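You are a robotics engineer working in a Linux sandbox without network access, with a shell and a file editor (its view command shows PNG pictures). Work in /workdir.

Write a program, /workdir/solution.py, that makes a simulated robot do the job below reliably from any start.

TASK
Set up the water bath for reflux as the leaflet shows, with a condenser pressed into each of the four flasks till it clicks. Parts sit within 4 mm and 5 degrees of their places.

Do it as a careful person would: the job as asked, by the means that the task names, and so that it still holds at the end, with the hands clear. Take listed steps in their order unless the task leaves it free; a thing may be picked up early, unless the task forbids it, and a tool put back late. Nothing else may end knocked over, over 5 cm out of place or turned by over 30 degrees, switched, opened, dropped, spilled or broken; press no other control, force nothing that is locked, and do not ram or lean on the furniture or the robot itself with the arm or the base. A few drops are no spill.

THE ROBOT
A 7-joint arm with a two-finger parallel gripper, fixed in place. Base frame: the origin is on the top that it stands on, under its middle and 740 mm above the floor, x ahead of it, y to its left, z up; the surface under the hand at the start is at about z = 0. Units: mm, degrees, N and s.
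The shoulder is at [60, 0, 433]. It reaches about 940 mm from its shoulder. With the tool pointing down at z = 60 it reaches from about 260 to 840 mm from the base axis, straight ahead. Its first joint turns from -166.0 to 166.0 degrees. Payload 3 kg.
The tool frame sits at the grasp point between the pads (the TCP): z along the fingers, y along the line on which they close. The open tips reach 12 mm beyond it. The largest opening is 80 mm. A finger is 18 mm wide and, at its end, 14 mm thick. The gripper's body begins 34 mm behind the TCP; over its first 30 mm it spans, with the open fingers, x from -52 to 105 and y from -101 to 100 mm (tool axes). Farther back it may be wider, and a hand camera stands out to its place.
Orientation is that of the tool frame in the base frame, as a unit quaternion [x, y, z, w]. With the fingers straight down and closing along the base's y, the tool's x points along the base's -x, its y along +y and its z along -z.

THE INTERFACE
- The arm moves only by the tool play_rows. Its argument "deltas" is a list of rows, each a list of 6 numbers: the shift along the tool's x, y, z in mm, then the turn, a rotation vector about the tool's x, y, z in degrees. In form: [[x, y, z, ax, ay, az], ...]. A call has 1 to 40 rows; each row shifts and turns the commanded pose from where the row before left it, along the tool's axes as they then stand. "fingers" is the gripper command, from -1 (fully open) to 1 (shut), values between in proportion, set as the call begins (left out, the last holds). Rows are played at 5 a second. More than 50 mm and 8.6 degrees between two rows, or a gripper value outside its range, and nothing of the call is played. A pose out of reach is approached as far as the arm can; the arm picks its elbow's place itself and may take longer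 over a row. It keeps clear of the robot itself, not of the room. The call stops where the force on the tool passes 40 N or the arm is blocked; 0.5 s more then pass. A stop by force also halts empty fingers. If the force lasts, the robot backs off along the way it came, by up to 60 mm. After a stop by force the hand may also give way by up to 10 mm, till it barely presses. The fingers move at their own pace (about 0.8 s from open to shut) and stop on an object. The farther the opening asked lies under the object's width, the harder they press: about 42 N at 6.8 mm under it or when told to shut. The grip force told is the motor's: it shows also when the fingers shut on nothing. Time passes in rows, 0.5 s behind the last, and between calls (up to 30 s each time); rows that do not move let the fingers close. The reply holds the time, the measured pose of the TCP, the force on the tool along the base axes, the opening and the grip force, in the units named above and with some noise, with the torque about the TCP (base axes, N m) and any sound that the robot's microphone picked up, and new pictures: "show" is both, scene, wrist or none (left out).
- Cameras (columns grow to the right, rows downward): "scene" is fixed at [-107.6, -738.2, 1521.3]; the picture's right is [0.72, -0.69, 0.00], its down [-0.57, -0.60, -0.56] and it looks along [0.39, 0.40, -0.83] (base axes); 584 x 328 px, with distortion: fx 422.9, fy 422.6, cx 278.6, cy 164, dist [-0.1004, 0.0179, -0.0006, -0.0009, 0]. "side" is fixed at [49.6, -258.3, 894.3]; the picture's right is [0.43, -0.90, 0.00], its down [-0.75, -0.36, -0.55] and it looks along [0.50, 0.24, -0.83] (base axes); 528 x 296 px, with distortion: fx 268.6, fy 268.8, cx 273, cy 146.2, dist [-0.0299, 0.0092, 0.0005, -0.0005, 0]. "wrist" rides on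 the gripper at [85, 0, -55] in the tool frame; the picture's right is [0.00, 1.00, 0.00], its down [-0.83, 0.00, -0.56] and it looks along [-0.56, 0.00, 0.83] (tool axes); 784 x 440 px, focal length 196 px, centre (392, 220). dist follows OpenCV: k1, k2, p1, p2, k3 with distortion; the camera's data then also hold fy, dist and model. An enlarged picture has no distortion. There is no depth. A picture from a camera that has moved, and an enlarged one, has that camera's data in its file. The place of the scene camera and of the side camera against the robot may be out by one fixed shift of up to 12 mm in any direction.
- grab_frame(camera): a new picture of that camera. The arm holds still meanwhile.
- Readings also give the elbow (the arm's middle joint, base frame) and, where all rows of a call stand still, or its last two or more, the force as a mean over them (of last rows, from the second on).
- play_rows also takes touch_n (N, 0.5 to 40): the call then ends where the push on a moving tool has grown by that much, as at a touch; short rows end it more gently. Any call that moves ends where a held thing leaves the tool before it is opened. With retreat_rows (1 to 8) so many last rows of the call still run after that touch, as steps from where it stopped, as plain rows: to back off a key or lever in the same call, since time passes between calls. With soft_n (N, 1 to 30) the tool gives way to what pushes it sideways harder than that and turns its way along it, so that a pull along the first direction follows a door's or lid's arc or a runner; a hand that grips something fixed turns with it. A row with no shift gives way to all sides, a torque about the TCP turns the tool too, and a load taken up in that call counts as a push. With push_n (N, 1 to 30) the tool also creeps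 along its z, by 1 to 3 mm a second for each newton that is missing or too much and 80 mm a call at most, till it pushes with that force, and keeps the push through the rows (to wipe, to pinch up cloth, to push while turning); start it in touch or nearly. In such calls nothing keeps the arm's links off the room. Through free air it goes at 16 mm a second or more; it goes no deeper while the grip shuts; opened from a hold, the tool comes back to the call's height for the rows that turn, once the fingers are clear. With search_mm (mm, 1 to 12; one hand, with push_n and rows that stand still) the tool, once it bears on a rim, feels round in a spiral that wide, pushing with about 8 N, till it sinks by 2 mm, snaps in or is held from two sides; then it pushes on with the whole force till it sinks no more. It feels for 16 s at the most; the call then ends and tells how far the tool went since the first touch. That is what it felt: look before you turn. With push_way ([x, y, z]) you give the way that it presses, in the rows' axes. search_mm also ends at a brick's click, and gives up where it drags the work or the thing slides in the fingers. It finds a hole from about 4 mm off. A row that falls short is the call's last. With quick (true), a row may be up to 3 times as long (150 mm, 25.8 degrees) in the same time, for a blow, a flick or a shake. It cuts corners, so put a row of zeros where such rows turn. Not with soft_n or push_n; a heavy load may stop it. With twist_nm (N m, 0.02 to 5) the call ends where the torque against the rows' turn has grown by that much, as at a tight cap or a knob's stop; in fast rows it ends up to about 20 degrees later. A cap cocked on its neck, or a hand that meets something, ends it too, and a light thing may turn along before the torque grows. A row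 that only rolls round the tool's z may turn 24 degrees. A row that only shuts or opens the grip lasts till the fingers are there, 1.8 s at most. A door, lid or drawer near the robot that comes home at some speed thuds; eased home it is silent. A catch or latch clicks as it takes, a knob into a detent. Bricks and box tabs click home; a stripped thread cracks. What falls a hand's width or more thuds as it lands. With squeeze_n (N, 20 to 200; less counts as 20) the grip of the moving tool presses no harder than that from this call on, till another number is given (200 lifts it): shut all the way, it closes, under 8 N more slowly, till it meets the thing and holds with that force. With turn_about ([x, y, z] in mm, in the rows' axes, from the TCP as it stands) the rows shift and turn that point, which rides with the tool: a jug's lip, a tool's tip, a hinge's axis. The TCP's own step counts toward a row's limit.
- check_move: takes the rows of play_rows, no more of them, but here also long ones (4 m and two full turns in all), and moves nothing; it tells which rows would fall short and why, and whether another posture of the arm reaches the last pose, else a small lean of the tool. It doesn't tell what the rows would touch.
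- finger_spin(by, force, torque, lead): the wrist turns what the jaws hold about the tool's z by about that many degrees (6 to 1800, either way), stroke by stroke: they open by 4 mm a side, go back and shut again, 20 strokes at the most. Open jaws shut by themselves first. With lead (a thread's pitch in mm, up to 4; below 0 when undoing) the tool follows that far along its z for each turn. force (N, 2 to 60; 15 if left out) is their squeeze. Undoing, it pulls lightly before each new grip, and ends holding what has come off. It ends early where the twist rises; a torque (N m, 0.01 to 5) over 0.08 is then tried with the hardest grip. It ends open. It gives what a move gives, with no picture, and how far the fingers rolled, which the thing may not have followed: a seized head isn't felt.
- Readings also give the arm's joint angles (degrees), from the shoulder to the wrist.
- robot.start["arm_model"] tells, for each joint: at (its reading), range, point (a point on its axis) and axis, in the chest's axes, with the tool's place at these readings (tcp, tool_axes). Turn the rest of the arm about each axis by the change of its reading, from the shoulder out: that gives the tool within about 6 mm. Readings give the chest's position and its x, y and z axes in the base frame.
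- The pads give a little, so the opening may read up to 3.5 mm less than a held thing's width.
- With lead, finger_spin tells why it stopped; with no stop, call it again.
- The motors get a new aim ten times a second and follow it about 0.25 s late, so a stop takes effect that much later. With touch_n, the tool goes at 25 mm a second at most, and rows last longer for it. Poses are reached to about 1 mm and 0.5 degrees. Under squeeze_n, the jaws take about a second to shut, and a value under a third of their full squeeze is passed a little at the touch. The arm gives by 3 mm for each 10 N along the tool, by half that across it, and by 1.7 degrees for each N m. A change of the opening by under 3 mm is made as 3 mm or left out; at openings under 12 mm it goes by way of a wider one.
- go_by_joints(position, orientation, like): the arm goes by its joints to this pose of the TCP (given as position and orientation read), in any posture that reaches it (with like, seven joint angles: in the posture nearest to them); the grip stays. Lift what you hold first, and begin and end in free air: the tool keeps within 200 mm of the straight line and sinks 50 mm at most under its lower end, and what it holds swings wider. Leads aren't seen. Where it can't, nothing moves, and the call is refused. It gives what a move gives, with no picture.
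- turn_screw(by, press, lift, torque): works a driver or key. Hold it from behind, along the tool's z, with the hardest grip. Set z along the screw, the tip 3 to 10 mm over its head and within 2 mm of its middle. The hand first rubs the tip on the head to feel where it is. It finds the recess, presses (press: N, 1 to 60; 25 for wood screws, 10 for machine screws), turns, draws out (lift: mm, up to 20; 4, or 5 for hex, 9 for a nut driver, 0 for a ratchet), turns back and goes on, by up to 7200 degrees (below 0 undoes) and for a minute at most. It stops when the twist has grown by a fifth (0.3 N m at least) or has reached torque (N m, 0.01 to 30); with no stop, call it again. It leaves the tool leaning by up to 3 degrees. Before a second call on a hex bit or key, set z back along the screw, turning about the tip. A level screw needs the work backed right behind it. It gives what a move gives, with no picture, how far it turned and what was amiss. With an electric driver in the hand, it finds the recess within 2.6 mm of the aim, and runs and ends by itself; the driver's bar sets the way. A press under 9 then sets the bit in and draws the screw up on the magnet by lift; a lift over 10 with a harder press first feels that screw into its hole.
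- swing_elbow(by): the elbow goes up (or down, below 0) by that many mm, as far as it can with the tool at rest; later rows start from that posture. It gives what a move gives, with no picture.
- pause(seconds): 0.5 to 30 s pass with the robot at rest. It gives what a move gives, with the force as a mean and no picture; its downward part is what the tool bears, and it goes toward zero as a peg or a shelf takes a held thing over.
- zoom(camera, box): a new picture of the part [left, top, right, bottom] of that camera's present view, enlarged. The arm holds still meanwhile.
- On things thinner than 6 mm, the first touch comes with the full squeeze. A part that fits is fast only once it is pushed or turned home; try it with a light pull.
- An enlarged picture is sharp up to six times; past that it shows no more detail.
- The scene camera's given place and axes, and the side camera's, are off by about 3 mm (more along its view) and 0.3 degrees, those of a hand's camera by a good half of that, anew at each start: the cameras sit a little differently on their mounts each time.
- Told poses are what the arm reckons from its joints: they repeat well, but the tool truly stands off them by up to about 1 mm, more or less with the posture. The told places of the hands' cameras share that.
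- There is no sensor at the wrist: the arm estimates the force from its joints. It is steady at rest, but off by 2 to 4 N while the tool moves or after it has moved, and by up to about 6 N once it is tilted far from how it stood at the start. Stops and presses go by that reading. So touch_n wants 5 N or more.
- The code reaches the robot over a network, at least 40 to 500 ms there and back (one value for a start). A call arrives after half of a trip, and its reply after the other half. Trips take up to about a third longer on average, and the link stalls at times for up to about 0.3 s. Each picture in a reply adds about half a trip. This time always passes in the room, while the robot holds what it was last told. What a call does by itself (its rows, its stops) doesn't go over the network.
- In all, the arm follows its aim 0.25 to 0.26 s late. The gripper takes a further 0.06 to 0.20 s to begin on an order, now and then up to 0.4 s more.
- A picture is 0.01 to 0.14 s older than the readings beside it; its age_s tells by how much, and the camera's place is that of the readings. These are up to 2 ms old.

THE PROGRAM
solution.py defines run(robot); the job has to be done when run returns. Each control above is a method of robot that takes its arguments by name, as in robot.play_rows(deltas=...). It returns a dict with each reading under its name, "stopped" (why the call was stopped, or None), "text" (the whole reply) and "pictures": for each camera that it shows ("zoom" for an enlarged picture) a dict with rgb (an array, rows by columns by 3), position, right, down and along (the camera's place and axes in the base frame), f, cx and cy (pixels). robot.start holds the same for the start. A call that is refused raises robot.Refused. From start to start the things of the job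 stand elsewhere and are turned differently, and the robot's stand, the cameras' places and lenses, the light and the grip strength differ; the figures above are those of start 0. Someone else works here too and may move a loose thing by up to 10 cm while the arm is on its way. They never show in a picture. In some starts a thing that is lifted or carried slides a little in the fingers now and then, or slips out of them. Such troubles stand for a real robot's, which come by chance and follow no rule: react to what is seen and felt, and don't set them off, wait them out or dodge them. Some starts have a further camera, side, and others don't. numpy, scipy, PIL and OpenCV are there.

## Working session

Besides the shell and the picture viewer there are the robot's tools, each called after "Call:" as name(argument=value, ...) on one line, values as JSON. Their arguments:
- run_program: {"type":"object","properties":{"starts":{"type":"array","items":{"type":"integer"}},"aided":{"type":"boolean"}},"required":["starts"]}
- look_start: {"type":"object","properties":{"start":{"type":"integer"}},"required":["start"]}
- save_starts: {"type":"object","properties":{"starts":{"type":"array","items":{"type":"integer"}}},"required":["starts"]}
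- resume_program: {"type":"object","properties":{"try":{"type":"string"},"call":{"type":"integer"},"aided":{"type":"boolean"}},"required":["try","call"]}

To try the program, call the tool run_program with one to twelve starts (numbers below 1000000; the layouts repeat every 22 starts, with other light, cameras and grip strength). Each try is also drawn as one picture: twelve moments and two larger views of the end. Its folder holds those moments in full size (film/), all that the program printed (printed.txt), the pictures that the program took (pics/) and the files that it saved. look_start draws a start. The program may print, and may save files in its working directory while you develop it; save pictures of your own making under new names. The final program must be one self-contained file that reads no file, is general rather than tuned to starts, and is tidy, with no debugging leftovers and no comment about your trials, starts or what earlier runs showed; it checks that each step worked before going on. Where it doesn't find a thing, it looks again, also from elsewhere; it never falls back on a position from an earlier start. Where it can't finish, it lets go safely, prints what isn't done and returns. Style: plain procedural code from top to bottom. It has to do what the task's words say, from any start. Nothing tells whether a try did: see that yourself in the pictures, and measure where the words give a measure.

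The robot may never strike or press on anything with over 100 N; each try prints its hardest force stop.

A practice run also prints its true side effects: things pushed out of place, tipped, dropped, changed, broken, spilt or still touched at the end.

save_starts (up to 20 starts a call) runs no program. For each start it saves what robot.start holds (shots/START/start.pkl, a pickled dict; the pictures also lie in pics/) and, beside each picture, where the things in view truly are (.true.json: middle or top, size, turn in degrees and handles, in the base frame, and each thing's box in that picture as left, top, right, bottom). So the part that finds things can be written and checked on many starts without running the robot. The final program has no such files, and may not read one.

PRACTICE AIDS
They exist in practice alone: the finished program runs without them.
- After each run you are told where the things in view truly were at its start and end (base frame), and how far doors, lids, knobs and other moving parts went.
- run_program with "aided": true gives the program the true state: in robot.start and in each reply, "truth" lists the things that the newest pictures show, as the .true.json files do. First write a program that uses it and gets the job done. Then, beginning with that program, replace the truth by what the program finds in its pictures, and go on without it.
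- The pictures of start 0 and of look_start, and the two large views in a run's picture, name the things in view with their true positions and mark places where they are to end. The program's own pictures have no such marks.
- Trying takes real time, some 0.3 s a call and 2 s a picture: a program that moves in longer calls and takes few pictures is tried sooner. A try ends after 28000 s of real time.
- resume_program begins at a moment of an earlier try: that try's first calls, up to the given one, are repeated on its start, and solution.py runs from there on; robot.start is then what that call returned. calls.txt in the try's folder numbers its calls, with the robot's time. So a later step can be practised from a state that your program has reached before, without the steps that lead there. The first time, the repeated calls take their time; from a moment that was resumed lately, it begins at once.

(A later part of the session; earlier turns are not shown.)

```bash
cd /workdir; ls; ls dev; cat dev/build.sh; cat dev/p1_base.py; cat dev/p2_vision.py
```

```text
__pycache__
dev
dev_old1
pics
runs
shots
solution.py
start0
summary.txt
v
build.sh
c1.py
c2.py
c3.py
c4.py
e1.py
e2.py
e3.py
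e4.py
e5.py
full.py
g1.py
g2.py
g3.py
g4.py
g5.py
lib0.py
log.py
m1.py
m2.py
m3.py
m4.py
m5.py
m6.py
mont.py
p1_base.py
p2_vision.py
p3_arm.py
p3b_plan.py
p4_move.py
p5_stock.py
p6_job.py
q1.py
q2.py
rect.py
show.py
state.py
t1.py
vt.py
cd /workdir/dev; cat p1_base.py p2_vision.py p3_arm.py p3b_plan.py p4_move.py p5_stock.py p6_job.py log.py > ../solution.py; python3 -m pyflakes ../solution.py 2>/dev/null || python3 -m py_compile ../solution.py
"""Sets up the water bath for reflux in the leaflet's order: rack, four flasks, cover,
thermometer and four rings, four condensers.

Units are mm, degrees and N. Frames are 4 x 4 matrices. The frame of a part lies under its
middle. A pose of the hand is (x, y, z, yaw, tilt), and its jaws always close level.
"""
import cv2
import numpy as np
from scipy.spatial.transform import Rotation

# ---------------------------------------------------------------- the parts

RIM = 104.0                                  # height of the bath's rim
FLOOR = 26.0                                 # height of the bath's floor
BATH_OUT = (111.3, 103.4)                    # half sizes of the rim
BATH_IN = (98.2, 90.2)
SEATS = [(44.0, 44.0), (-44.0, 44.0), (44.0, -44.0), (-44.0, -44.0)]
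PORT = (0.0, 76.0)                           # the thermometer's hole in the cover
# What the holder holds: the kind, its place along the holder and the height of its foot.
SLOTS = [("condenser", x, 36.0) for x in (-105.0, -55.0, -5.0, 45.0)] + [("thermometer", 100.0, 10.0)]

# Solids: (x, y, half length or radius, half width or None for a cylinder, foot, top).
SOLIDS = {
    "bath": [(104.5, 0, 6.5, 103, 0, RIM), (-104.5, 0, 6.5, 103, 0, RIM),
             (0, 96.5, 111, 6.5, 0, RIM), (0, -96.5, 111, 6.5, 0, RIM)],
    "leaflet": [(0, 335 + 8 * k, 330, 100 - 8 * k, 0, 33 * k + 33) for k in range(8)],
    "rack": [(0, 0, 96, 88, 0, 12), (0, 0, 8, None, 12, 72)],
    "cover": [(0, 0, 107, 99, 0, 9), (0, 0, 10, None, 9, 36)],
    "flask": [(0, 0, 32, None, 0, 28), (0, 0, 27, None, 28, 50), (0, 0, 21, None, 50, 70),
              (0, 0, 15.5, None, 70, 110)],
    "ring": [(0, 0, 39, None, 0, 8), (0, 0, 22, None, 8, 23)],
    "holder": [(0, 0, 130, 40, 0, 62)],
    "condenser": [(0, 0, 11, None, 0, 26), (0, 0, 15, None, 26, 38), (0, 0, 12, None, 38, 142),
                  (0, 0, 10, None, 142, 176)],
    "thermometer": [(0, 0, 9, None, 52, 72), (0, 0, 4.5, None, 0, 181)],
}

# ---------------------------------------------------------------- frames

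UPRIGHT = np.diag([-1.0, 1.0, -1.0])


def turn(axis, degrees):
    """The rotation matrices about x (0), y (1) or z (2) for one angle or an array of them."""
    a = np.radians(np.asarray(degrees, float))
    i, j = (axis + 1) % 3, (axis + 2) % 3
    out = np.zeros(a.shape + (3, 3))
    out[..., axis, axis] = 1
    out[..., i, i] = out[..., j, j] = np.cos(a)
    out[..., j, i] = np.sin(a)
    out[..., i, j] = -np.sin(a)
    return out


def frame(position, rotation=np.eye(3)):
    position = np.asarray(position, float)
    out = np.zeros(position.shape[:-1] + (4, 4))
    out[..., :3, :3] = rotation
    out[..., :3, 3] = position
    out[..., 3, 3] = 1
    return out


def level_frame(x, y, z, yaw=0.0):
    return frame([x, y, z], turn(2, yaw))


def nudge(six):
    """A small shift (mm) and turn (degrees) as a frame."""
    return frame(six[:3], Rotation.from_rotvec(six[3:], degrees=True).as_matrix())


def carry_points(frames, points):
    return np.asarray(points, float) @ np.swapaxes(frames[..., :3, :3], -1, -2) + frames[..., None, :3, 3]


def yaw_of(f):
    return np.degrees(np.arctan2(f[1, 0], f[0, 0]))


def lean_of(f):
    return np.degrees(np.arccos(min(1.0, abs(f[2, 2]))))


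def wrap(degrees, period=360.0):
    return (degrees + period / 2) % period - period / 2


def heading(degrees):
    a = np.radians(degrees)
    return np.stack([np.cos(a), np.sin(a), 0 * a], -1)


def tool_frame(pose):
    """With no tilt the fingers point down and the camera looks towards `yaw`; a tilt above
    zero swings the fingers that way too."""
    pose = np.asarray(pose, float)
    return frame(pose[..., :3], turn(2, pose[..., 3]) @ turn(1, -pose[..., 4]) @ UPRIGHT)


# ---------------------------------------------------------------- pictures

GREY, WARM, RED = 0, 1, 2                    # brightness, amber against blue, red against green
CAMERA_IN_TOOL = frame([85, 0, -55], np.array([[0, 1, 0], [-0.8269, 0, -0.5624], [-0.5624, 0, 0.8269]]).T)


def white_of(rgb):
    """The colour that white has in a camera, from a wide picture of the room."""
    pixels = rgb[::3, ::3].reshape(-1, 3).astype(float)
    pixels = pixels[(pixels.min(1) > 25) & (pixels.max(1) < 250)]
    grey = pixels.mean(1, keepdims=True)
    return np.median(pixels / grey, 0) * np.percentile(grey, 95)


def develop(raw, white, mount=np.eye(4), bloom=0.7):
    """A picture with its colours split into channels and its camera as a frame."""
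    r, g, b = (raw["rgb"] / white).astype(np.float32).transpose(2, 0, 1)
    axes = Rotation.from_matrix(np.array([raw["right"], raw["down"], raw["along"]]).T).as_matrix()
    told = frame(raw["position"], axes)
    return {"layers": cv2.merge([(r + g + b) / 3, (r + g) / 2 - b, r - g]), "told": told, "camera": told @ mount,
            "f": raw["f"], "fy": raw.get("fy", raw["f"]), "centre": np.array([raw["cx"], raw["cy"]]) - 0.5,
            "dist": raw.get("dist"), "bloom": bloom, "solids": [], "hidden": np.zeros(r.shape, np.uint8)}


def project(picture, points):
    """The pixels of points given in the base frame, and their depths."""
    local = (points - picture["camera"][:3, 3]) @ picture["camera"][:3, :3]
    depth = np.maximum(local[:, 2], 1e-3)
    u, v = local[:, 0] / depth, local[:, 1] / depth
    if picture["dist"] is not None:
        k1, k2, p1, p2, k3 = picture["dist"]
        r2 = np.minimum(u * u + v * v, 3.0)
        gain = 1 + r2 * (k1 + r2 * (k2 + r2 * k3))
        u, v = u * gain + 2 * p1 * u * v + p2 * (r2 + 2 * u * u), v * gain + p1 * (r2 + 2 * v * v) + 2 * p2 * u * v
    return np.c_[picture["f"] * u, picture["fy"] * v] + picture["centre"], depth


def in_view(picture, pixels, border=3):
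    h, w = picture["hidden"].shape
    inside = (pixels >= border).all(1) & (pixels[:, 0] < w - border) & (pixels[:, 1] < h - border)
    whole = np.where(inside[:, None], pixels, 0).astype(int)
    return inside & (picture["hidden"][whole[:, 1], whole[:, 0]] == 0)


def in_sight(picture, points):
    """Which points none of the picture's solids hide."""
    rays = picture["camera"][:3, 3] - points
    length = np.linalg.norm(rays, axis=1)[:, None]
    steps = np.minimum(np.geomspace(4, 300, 50) / length, 1)
    return clearance(points[:, None] + steps[..., None] * rays[:, None], picture["solids"], enough=1.0) > -0.5


def sample(picture, pixels):
    """The three channels at a two-dimensional array of pixels."""
    pixels = np.clip(pixels, -10, 4000).astype(np.float32)
    return cv2.remap(picture["layers"], pixels[..., 0], pixels[..., 1], cv2.INTER_LINEAR,
                     borderMode=cv2.BORDER_REPLICATE)


def box_corners(x0, x1, y0, y1, z0, z1):
    return np.array([(x, y, z) for x in (x0, x1) for y in (y0, y1) for z in (z0, z1)], float)


def hide_hand(picture, gap):
    """Marks what the hand's own body and fingers cover in a picture of the wrist camera."""
    tool = picture["camera"] @ np.linalg.inv(CAMERA_IN_TOOL)
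    blocks = [box_corners(-22, 22, -110, 110, -60, -33)]
    for side in (-1, 1):
        a = gap / 2 - 1.5
        blocks.append(box_corners(-10, 10, side * a, side * (a + 18), -9, 14))
        blocks.append(np.r_[box_corners(-11, 11, side * (a + 5), side * (a + 20), -9, -8),
                            box_corners(-12, 12, side * a, side * (a + 30), -40, -24)])
    for corners in blocks:
        pixels = project(picture, carry_points(tool, corners))[0]
        cv2.fillConvexPoly(picture["hidden"], cv2.convexHull(np.clip(pixels, -2e4, 2e4).astype(np.int32)), 1)


# ---------------------------------------------------------------- outlines of the parts
# An outline is a table with one row for each point of an edge: the point (3), the way the edge
# runs (3), the way across it (3), the channel that shows it, and whether that channel falls (1)
# or rises (-1) across it, or may do either (0).

def edge_rows(points, along, across, channel, sense):
    n = len(points)
    return np.c_[points, np.broadcast_to(along, (n, 3)), np.broadcast_to(across, (n, 3)),
                 np.full(n, channel), np.full(n, sense)]


def circle(eye, x, y, z, radius, channel, sense, part="all", count=40):
    """A level circle: all of it, or the part of it that is near to the eye or far from it."""
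    out = heading(np.arange(count) * 360.0 / count)
    points = np.array([x, y, z]) + radius * out
    faces = ((eye - points) * out).sum(1) > 0
    keep = {"all": faces | ~faces, "near": faces, "far": ~faces}[part]
    return edge_rows(points, np.cross([0, 0, 1], out), out, channel, sense)[keep]


def line(start, end, across, channel, sense, count=20):
    start, end = np.array(start, float), np.array(end, float)
    return edge_rows(np.linspace(start, end, count), (end - start) / np.linalg.norm(end - start), across, channel, sense)


def rectangle(half, z, channel, sense, corner=8, count=20):
    x, y = half
    rows = []
    for s in (-1, 1):
        rows.append(line((s * x, corner - y, z), (s * x, y - corner, z), (s, 0, 0), channel, sense, count))
        rows.append(line((corner - x, s * y, z), (x - corner, s * y, z), (0, s, 0), channel, sense, count))
    return np.vstack(rows)


def flanks(eye, low, high, channel, sense, count=10):
    """The two sides of a cone or tube between two (radius, height) pairs, as the eye sees them."""
    slope = (high[0] - low[0]) / (high[1] - low[1])
    cosine = (low[0] + slope * (eye[2] - low[1])) / max(np.hypot(eye[0], eye[1]), 1e-6)
    rows = [np.zeros((0, 11))]
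    if abs(cosine) < 0.9:
        for s in (-1, 1):
            out = heading(np.degrees(np.arctan2(eye[1], eye[0]) + s * np.arccos(cosine)))
            rows.append(line(low[0] * out + [0, 0, low[1]], high[0] * out + [0, 0, high[1]], out, channel, sense, count))
    return np.vstack(rows)


def collar(eye, radius, foot, top, channel, sense):
    """The outline of a short solid cylinder seen from above."""
    return [circle(eye, 0, 0, top, radius, channel, sense, "far"), circle(eye, 0, 0, foot, radius, channel, sense, "near"),
            flanks(eye, (radius, foot), (radius, top), channel, sense, 4)]


def rounded(eye, rows, radius):
    """The outline of a rounded edge whose core runs along the given rows."""
    out = np.cross(rows[:, 3:6], eye - rows[:, :3])
    out *= (np.sign((out * rows[:, 6:9]).sum(1)) / np.linalg.norm(out, axis=1))[:, None]
    return np.c_[rows[:, :3] + radius * out, rows[:, 3:]]


def facing(eye, rows):
    return rows[((eye - rows[:, :3]) * rows[:, 6:9]).sum(1) > 0]


def outline(kind, eye):
    """The edges that a part shows to an eye, both in the part's frame."""
    if kind == "bath":
        rows = [rectangle(BATH_OUT, RIM, GREY, 1), rectangle(BATH_IN, RIM, GREY, -1)]
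    elif kind == "rack":
        rows = [rectangle((95.3, 87.3), 2.3, GREY, 1)]
        for x, y in SEATS:
            rows += [circle(eye, x, y, 12.3, 37.3, GREY, 1, count=20), circle(eye, x, y, 12.3, 35.4, GREY, -1, count=20)]
    elif kind == "cover":
        rows = [rectangle((106.5, 98.7), 8.4, GREY, 1, 12, 12), circle(eye, *PORT, 8.8, 10.1, RED, 1, count=16)]
        rows += [circle(eye, x, y, 8.2, 35.2, GREY, -1, count=28) for x, y in SEATS]
    elif kind == "holder":
        rows = [rectangle((130, 40), 62, GREY, 1), facing(eye, rectangle((130, 40), 1, GREY, 1, count=10))]
    elif kind == "ring":
        rows = [circle(eye, 0, 0, 8.3, 39.5, GREY, 1), circle(eye, 0, 0, 22.1, 21.8, GREY, 1, "near"),
                circle(eye, 0, 0, 22.1, 16.8, GREY, -1)]
    elif kind == "flask":
        rows = [rounded(eye, circle(eye, 0, 0, 6.2, 26.1, GREY, 0, "near"), 4.9), circle(eye, 0, 0, 17.6, 28, WARM, 1, "far", 16),
                circle(eye, 0, 0, 83.6, 13.9, GREY, 1, "near"), flanks(eye, (13.9, 88), (13.9, 103), GREY, 1, 6),
                circle(eye, 0, 0, 106.1, 15.3, GREY, 0, "near", 24), circle(eye, 0, 0, 109.2, 15.3, GREY, 0, "far", 24),
                circle(eye, 0, 0, 109.2, 11.5, GREY, 0, count=24)]
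    elif kind == "condenser":
        rows = collar(eye, 14.5, 27.6, 39.8, WARM, -1) + [circle(eye, 0, 0, 176, 9.75, GREY, 1, count=20),
                                                          circle(eye, 0, 0, 176, 7.75, GREY, -1, count=20)]
    elif kind == "thermometer":
        rows = collar(eye, 8.8, 51.5, 69.3, RED, 1) + [flanks(eye, (3.45, 90), (3.45, 175), WARM, 1)]
    return np.vstack(rows)


# ---------------------------------------------------------------- fitting outlines to pictures

def find_edges(picture, kind, place, span):
    """Looks across each point of an outline, `span` mm both ways, for the edge in the picture."""
    rows = outline(kind, (np.linalg.inv(place) @ picture["camera"])[:3, 3])
    pixels, depth = project(picture, carry_points(place, rows[:, :3]))
    seen = in_view(picture, pixels) & in_sight(picture, carry_points(place, rows[:, :3]))
    if seen.sum() < 8:
        return None
    rows, pixels, size = rows[seen], pixels[seen], depth[seen] / picture["f"]
    along = project(picture, carry_points(place, rows[:, :3] + 0.2 * rows[:, 3:6]))[0] - pixels
    across = project(picture, carry_points(place, rows[:, :3] + 0.2 * rows[:, 6:9]))[0] - pixels
    along /= np.linalg.norm(along, axis=1, keepdims=True) + 1e-9
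    normal = along[:, ::-1] * [1, -1]
    normal *= np.where((normal * across).sum(1) < 0, -1, 1)[:, None]
    reach = np.maximum(span / size, 2.5)
    step = np.maximum(reach / 10, 0.7)
    offsets = step[:, None] * np.arange(-13, 14)
    track = pixels[:, None] + offsets[..., None] * normal[:, None]
    each = np.arange(len(rows))
    profile = sum(sample(picture, track + s * along[:, None]) for s in (-1.5, 0, 1.5)) / 3
    profile = profile[each, :, rows[:, 9].astype(int)]
    signed = (profile[:, :-4] + profile[:, 1:-3] * 2 - profile[:, 3:-1] * 2 - profile[:, 4:]) / 3
    fall = np.where(rows[:, 10:] == 0, np.abs(signed), signed * rows[:, 10:])
    offsets = offsets[:, 3:-3]
    peaks = np.where((fall[:, 1:-1] >= fall[:, :-2]) & (fall[:, 1:-1] >= fall[:, 2:]), fall[:, 1:-1], 0)
    best = (np.sqrt(np.maximum(peaks, 0)) * np.exp(-(offsets / reach[:, None]) ** 2)).argmax(1)
    a, b, c = fall[each, best], fall[each, best + 1], fall[each, best + 2]
    shift = offsets[each, best] + step * np.clip(0.5 * (c - a) / np.maximum(2 * b - a - c, 1e-6), -1, 1)
    return {"points": rows[:, :3], "normal": normal, "pixels": pixels + shift[:, None] * normal, "size": size,
            "weight": np.clip((peaks[each, best] - 0.015) / 0.06, 0, 1), "shown": seen.mean(),
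            "step": np.clip(signed[each, best + 1] / 0.3, -1, 1) * (rows[:, 9] == GREY)}


def misses(picture, place, edges):
    """How far the edges found lie from the outline, in mm. Bright faces bloom into dark ones."""
    off = project(picture, carry_points(place, edges["points"]))[0] - edges["pixels"]
    return ((off * edges["normal"]).sum(1) + picture["bloom"] * edges["step"]) * edges["size"]


def agreement(picture, place, edges):
    return (np.abs(misses(picture, place, edges)) < np.maximum(0.8, 1.1 * edges["size"])) * edges["weight"]


def robust_fit(residuals, start, slack, weights, scale):
    """Moves the numbers `start` so that the residuals vanish. Residuals over `scale` count for
    nothing, and `slack` says how far each number may be expected to lie from zero."""
    x = np.array(start, float)
    free = np.flatnonzero(slack)
    for _ in range(3):
        r = residuals(x)
        slopes = np.array([(residuals(x + 0.05 * np.eye(len(x))[i]) - r) / 0.05 for i in free]).T
        w = weights * np.maximum(1 - (r / scale) ** 2, 0) ** 2
        stiff = 1 / np.asarray(slack, float)[free] ** 2
        x[free] -= np.linalg.solve(slopes.T @ (slopes * w[:, None]) + np.diag(stiff), slopes.T @ (w * r) + stiff * x[free])
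    return x


def fit(picture, kind, guess, slack, span, about=None, start=np.zeros(6)):
    """Fits a part to a picture by shifts and turns in the axes of the frame `about`, beginning
    with `start`. Returns its frame, the share of the edges in view that agree, and the share in view."""
    about = guess if about is None else about
    begun = nudge(start) @ np.linalg.inv(about) @ guess

    def placed(x):
        return about @ nudge(x) @ begun

    x = np.zeros(6)
    for width in np.geomspace(span, 1.2, 5):
        edges = find_edges(picture, kind, placed(x), width)
        if edges is None:
            return guess, 0.0, 0.0
        x = robust_fit(lambda v: misses(picture, placed(v), edges), x, slack, edges["weight"],
                       np.maximum(1.2 * width, 2.5 * edges["size"]))
    return placed(x), agreement(picture, placed(x), edges).mean(), edges["shown"]


def best_fit(picture, kind, guess, slack, starts, about=None):
    """The best of the fits from several starts. Of two that are about as good, the one nearer the guess wins."""
    best, merit = None, -np.inf
    for start in starts:
        found = fit(picture, kind, guess, slack, 4.5, about, np.array(start, float))
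        if found[1] - 0.004 * np.abs(start).sum() > merit:
            best, merit = found, found[1] - 0.004 * np.abs(start).sum()
        if merit > 0.9:
            break
    return best


def refine(picture, kind, guess, span=8.0):
    """Fits a part that stands upright at a known height."""
    return fit(picture, kind, guess, [15, 15, 0, 0, 0, 0 if kind in ROUND else 6], span)


def locate(picture, kind, guess):
    """Finds a part that stands upright within about a centimetre of a guess."""
    starts = [(x, y, 0, 0, 0, 0) for x, y in ((0, 0), (6, 0), (-6, 0), (0, 6), (0, -6))]
    return best_fit(picture, kind, guess, [10, 10, 0, 0, 0, 0 if kind in ROUND else 4], starts)


def locate_leaning(picture, kind, guess):
    """Finds a part near a guess that may also lean, or stand higher."""
    upright = locate(picture, kind, guess)
    starts = [(0, 0, z, x, y, 0) for z in (0, 4) for x, y in ((0, 0), (4, 0), (-4, 0), (0, 4), (0, -4))]
    leaning = best_fit(picture, kind, guess, [5, 5, 5, 4, 4, 0 if kind in ROUND else 4], starts)
    return leaning if leaning[1] > upright[1] + (0.1 if kind in ROUND else -0.03) else upright


def locate_held(picture, kind, guess, jaws):
    """Finds a part in the hand. It may have slid down, turned, or swung about the jaws' line, the y axis of `jaws`."""
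    spin = 0 if kind in ROUND else 4
    starts = [(0, 0, z, 0, swing, yaw) for swing in (0, 5, -5, 11, -11, 18, -18) for z in (0, -6) for yaw in {0, spin, -spin}]
    swung = best_fit(picture, kind, guess, [3, 1, 3, 1, 3, spin], starts, jaws)
    if kind != "flask":
        return swung
    slid = best_fit(picture, kind, guess, [3, 1, 3, 0, 0, 0], starts[:2], jaws)
    return swung if swung[1] > slid[1] + 0.12 else slid


# ---------------------------------------------------------------- searching a picture

ROUND = ("flask", "ring", "condenser", "thermometer")
# For each kind: the height of its foot where it waits, the height at which it is searched for,
# the channel, the grid's pitch, and the share of its outline that has to agree.
SEARCH = {"bath": (0, RIM, GREY, 4, 0.55), "rack": (0, 6, GREY, 4, 0.5), "cover": (0, 9, GREY, 4, 0.55),
          "holder": (0, 62, GREY, 4, 0.7), "ring": (0, 8, GREY, 3, 0.55), "flask": (0, 18, WARM, 3, 0.3),
          "condenser": (36, 68, WARM, 2, 0.4), "thermometer": (10, 72, RED, 2, 0.4)}


def pattern(kind):
    """The points of a part's pattern from above, and the ways in which its channel falls there."""
    radii = {"flask": 29, "condenser": 15, "thermometer": 9, "ring": 39}
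    if kind in radii:
        out = heading(np.arange(0, 360, 7.5))[:, :2]
        return radii[kind] * out, -out if kind == "condenser" else out
    rows = outline(kind, np.array([0, 0, 1e5]))
    rows = rows[(rows[:, 9] == GREY) & ((rows[:, 2] < 10) | (kind != "rack"))]
    return rows[:, :2], rows[:, 6:8] * rows[:, 10:]


def sweep(picture, kind, centre, half, count):
    """The likeliest frames of a kind of part within `half` mm of a point."""
    foot, height, channel, pitch, _ = SEARCH[kind]
    points, falls = pattern(kind)
    k = int(np.hypot(*points.T).max() / pitch) + 2
    ticks = np.arange(-int(half / pitch) - k, int(half / pitch) + k + 1) * pitch
    x, y = np.meshgrid(centre[0] + ticks, centre[1] + ticks)
    pixels = project(picture, np.c_[x.ravel(), y.ravel(), np.full(x.size, height)])[0]
    plan = cv2.GaussianBlur(sample(picture, pixels.reshape(x.shape + (2,)))[..., channel].copy(), (0, 0), 1.0)
    slope = -np.stack(np.gradient(plan)[::-1], -1) * in_view(picture, pixels).reshape(x.shape + (1,))
    slope = (slope / (np.linalg.norm(slope, axis=-1, keepdims=True) + 0.03)).astype(np.float32)
    yaws = [0.0] if kind in ROUND else np.arange(0, 180, 4.0)
    scores = []
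    for yaw in yaws:
        spin = turn(2, yaw)[:2, :2]
        cells = np.rint(points @ spin.T / pitch).astype(int) + k
        kernel = np.zeros((2 * k + 1, 2 * k + 1, 2), np.float32)
        np.add.at(kernel, (cells[:, 1], cells[:, 0]), falls @ spin.T / len(points))
        scores.append(cv2.matchTemplate(slope, kernel, cv2.TM_CCORR))
    best, which = np.max(scores, 0), np.argmax(scores, 0)
    found = []
    for _ in range(count):
        row, column = np.unravel_index(best.argmax(), best.shape)
        if best[row, column] < 0.15:
            break
        found.append(level_frame(x[row + k, column + k], y[row + k, column + k], foot, yaws[which[row, column]]))
        cv2.circle(best, (int(column), int(row)), int(min(k, 30 / pitch)), 0, -1)
    return found


def slot_colours(picture, holder):
    """How strongly each slot of the holder shows the colour of its part's collar."""
    colours = []
    for kind, x, _ in SLOTS:
        radius, height, channel, sense = (12, 74, WARM, -1) if kind == "condenser" else (6, 78, RED, 1)
        points = carry_points(holder, radius * heading(np.arange(0, 360, 15.0)) + [x, 0, height])
        colours.append(sense * sample(picture, project(picture, points)[0][None])[..., channel].mean())
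    return np.array(colours)


def detect(picture, kind, centre, half):
    """The parts of one kind that a picture shows, as (score, frame), the surest first."""
    found = []
    for guess in sweep(picture, kind, centre, half, 8):
        turns = {"rack": (0, 90), "bath": (0, 90), "cover": (0, 90, 180, 270)}.get(kind, (0,))
        fits = [refine(picture, kind, guess @ level_frame(0, 0, 0, yaw)) for yaw in turns]
        place, score, shown = max(fits, key=lambda f: f[1])
        if kind == "holder":
            place, score, shown = locate(picture, kind, place)
            place = max((place, place @ level_frame(0, 0, 0, 180)), key=lambda end: slot_colours(picture, end).sum())
            score *= slot_colours(picture, place).max() > 0.1
        if score > SEARCH[kind][4] and shown > 0.8:
            found.append((score, place))
    kept = []
    for score, place in sorted(found, key=lambda f: -f[0]):
        if all(np.linalg.norm(place[:2, 3] - other[:2, 3]) > 1.5 * SOLIDS[kind][0][2] for _, other in kept):
            kept.append((score, place))
    return kept


def calibrate(pictures, bath):
    """Finds how the wrist camera sits on its mount, and the bath, from pictures of its rim."""
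    places = [refine(picture, "bath", bath, 10.0) for picture in pictures]
    views = [(p, find_edges(p, "bath", f[0], 2.0)) for p, f in zip(pictures, places) if f[1] > 0.4]

    def residuals(x):
        return np.concatenate([misses(dict(p, camera=p["told"] @ nudge(x[:6]), bloom=x[12]), bath @ nudge(x[6:12]), e)
                               for p, e in views])

    x = np.zeros(13)
    weights = np.concatenate([e["weight"] for _, e in views])
    for scale in (30, 8, 3, 1.5, 0.8):
        x = robust_fit(residuals, x, [4, 4, 4, 0.6, 0.6, 0.6, 30, 30, 0, 0, 0, 10, 2], weights, scale)
    return nudge(x[:6]), x[12], bath @ nudge(x[6:12]), np.average(np.abs(residuals(x)) < 0.8, weights=weights)


def label_side(pictures, bath):
    """How much bluer the wall at the bath's -y is than the one at its +y."""
    blue = {-1: [0.0], 1: [0.0]}
    x, z = np.meshgrid(np.linspace(-80, 80, 17), np.linspace(30, 75, 7))
    for picture in pictures:
        eye = (np.linalg.inv(bath) @ picture["camera"])[:3, 3]
        side = 1 if eye[1] > 0 else -1
        pixels = project(picture, carry_points(bath, np.c_[x.ravel(), np.full(x.size, side * BATH_OUT[1]), z.ravel()]))[0]
        seen = in_view(picture, pixels)
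        if abs(eye[1]) > BATH_OUT[1] + 40 and seen.sum() > 30:
            blue[side].append(-sample(picture, pixels[seen][None])[..., WARM].mean())
    return max(blue[-1]) - max(blue[1])
```

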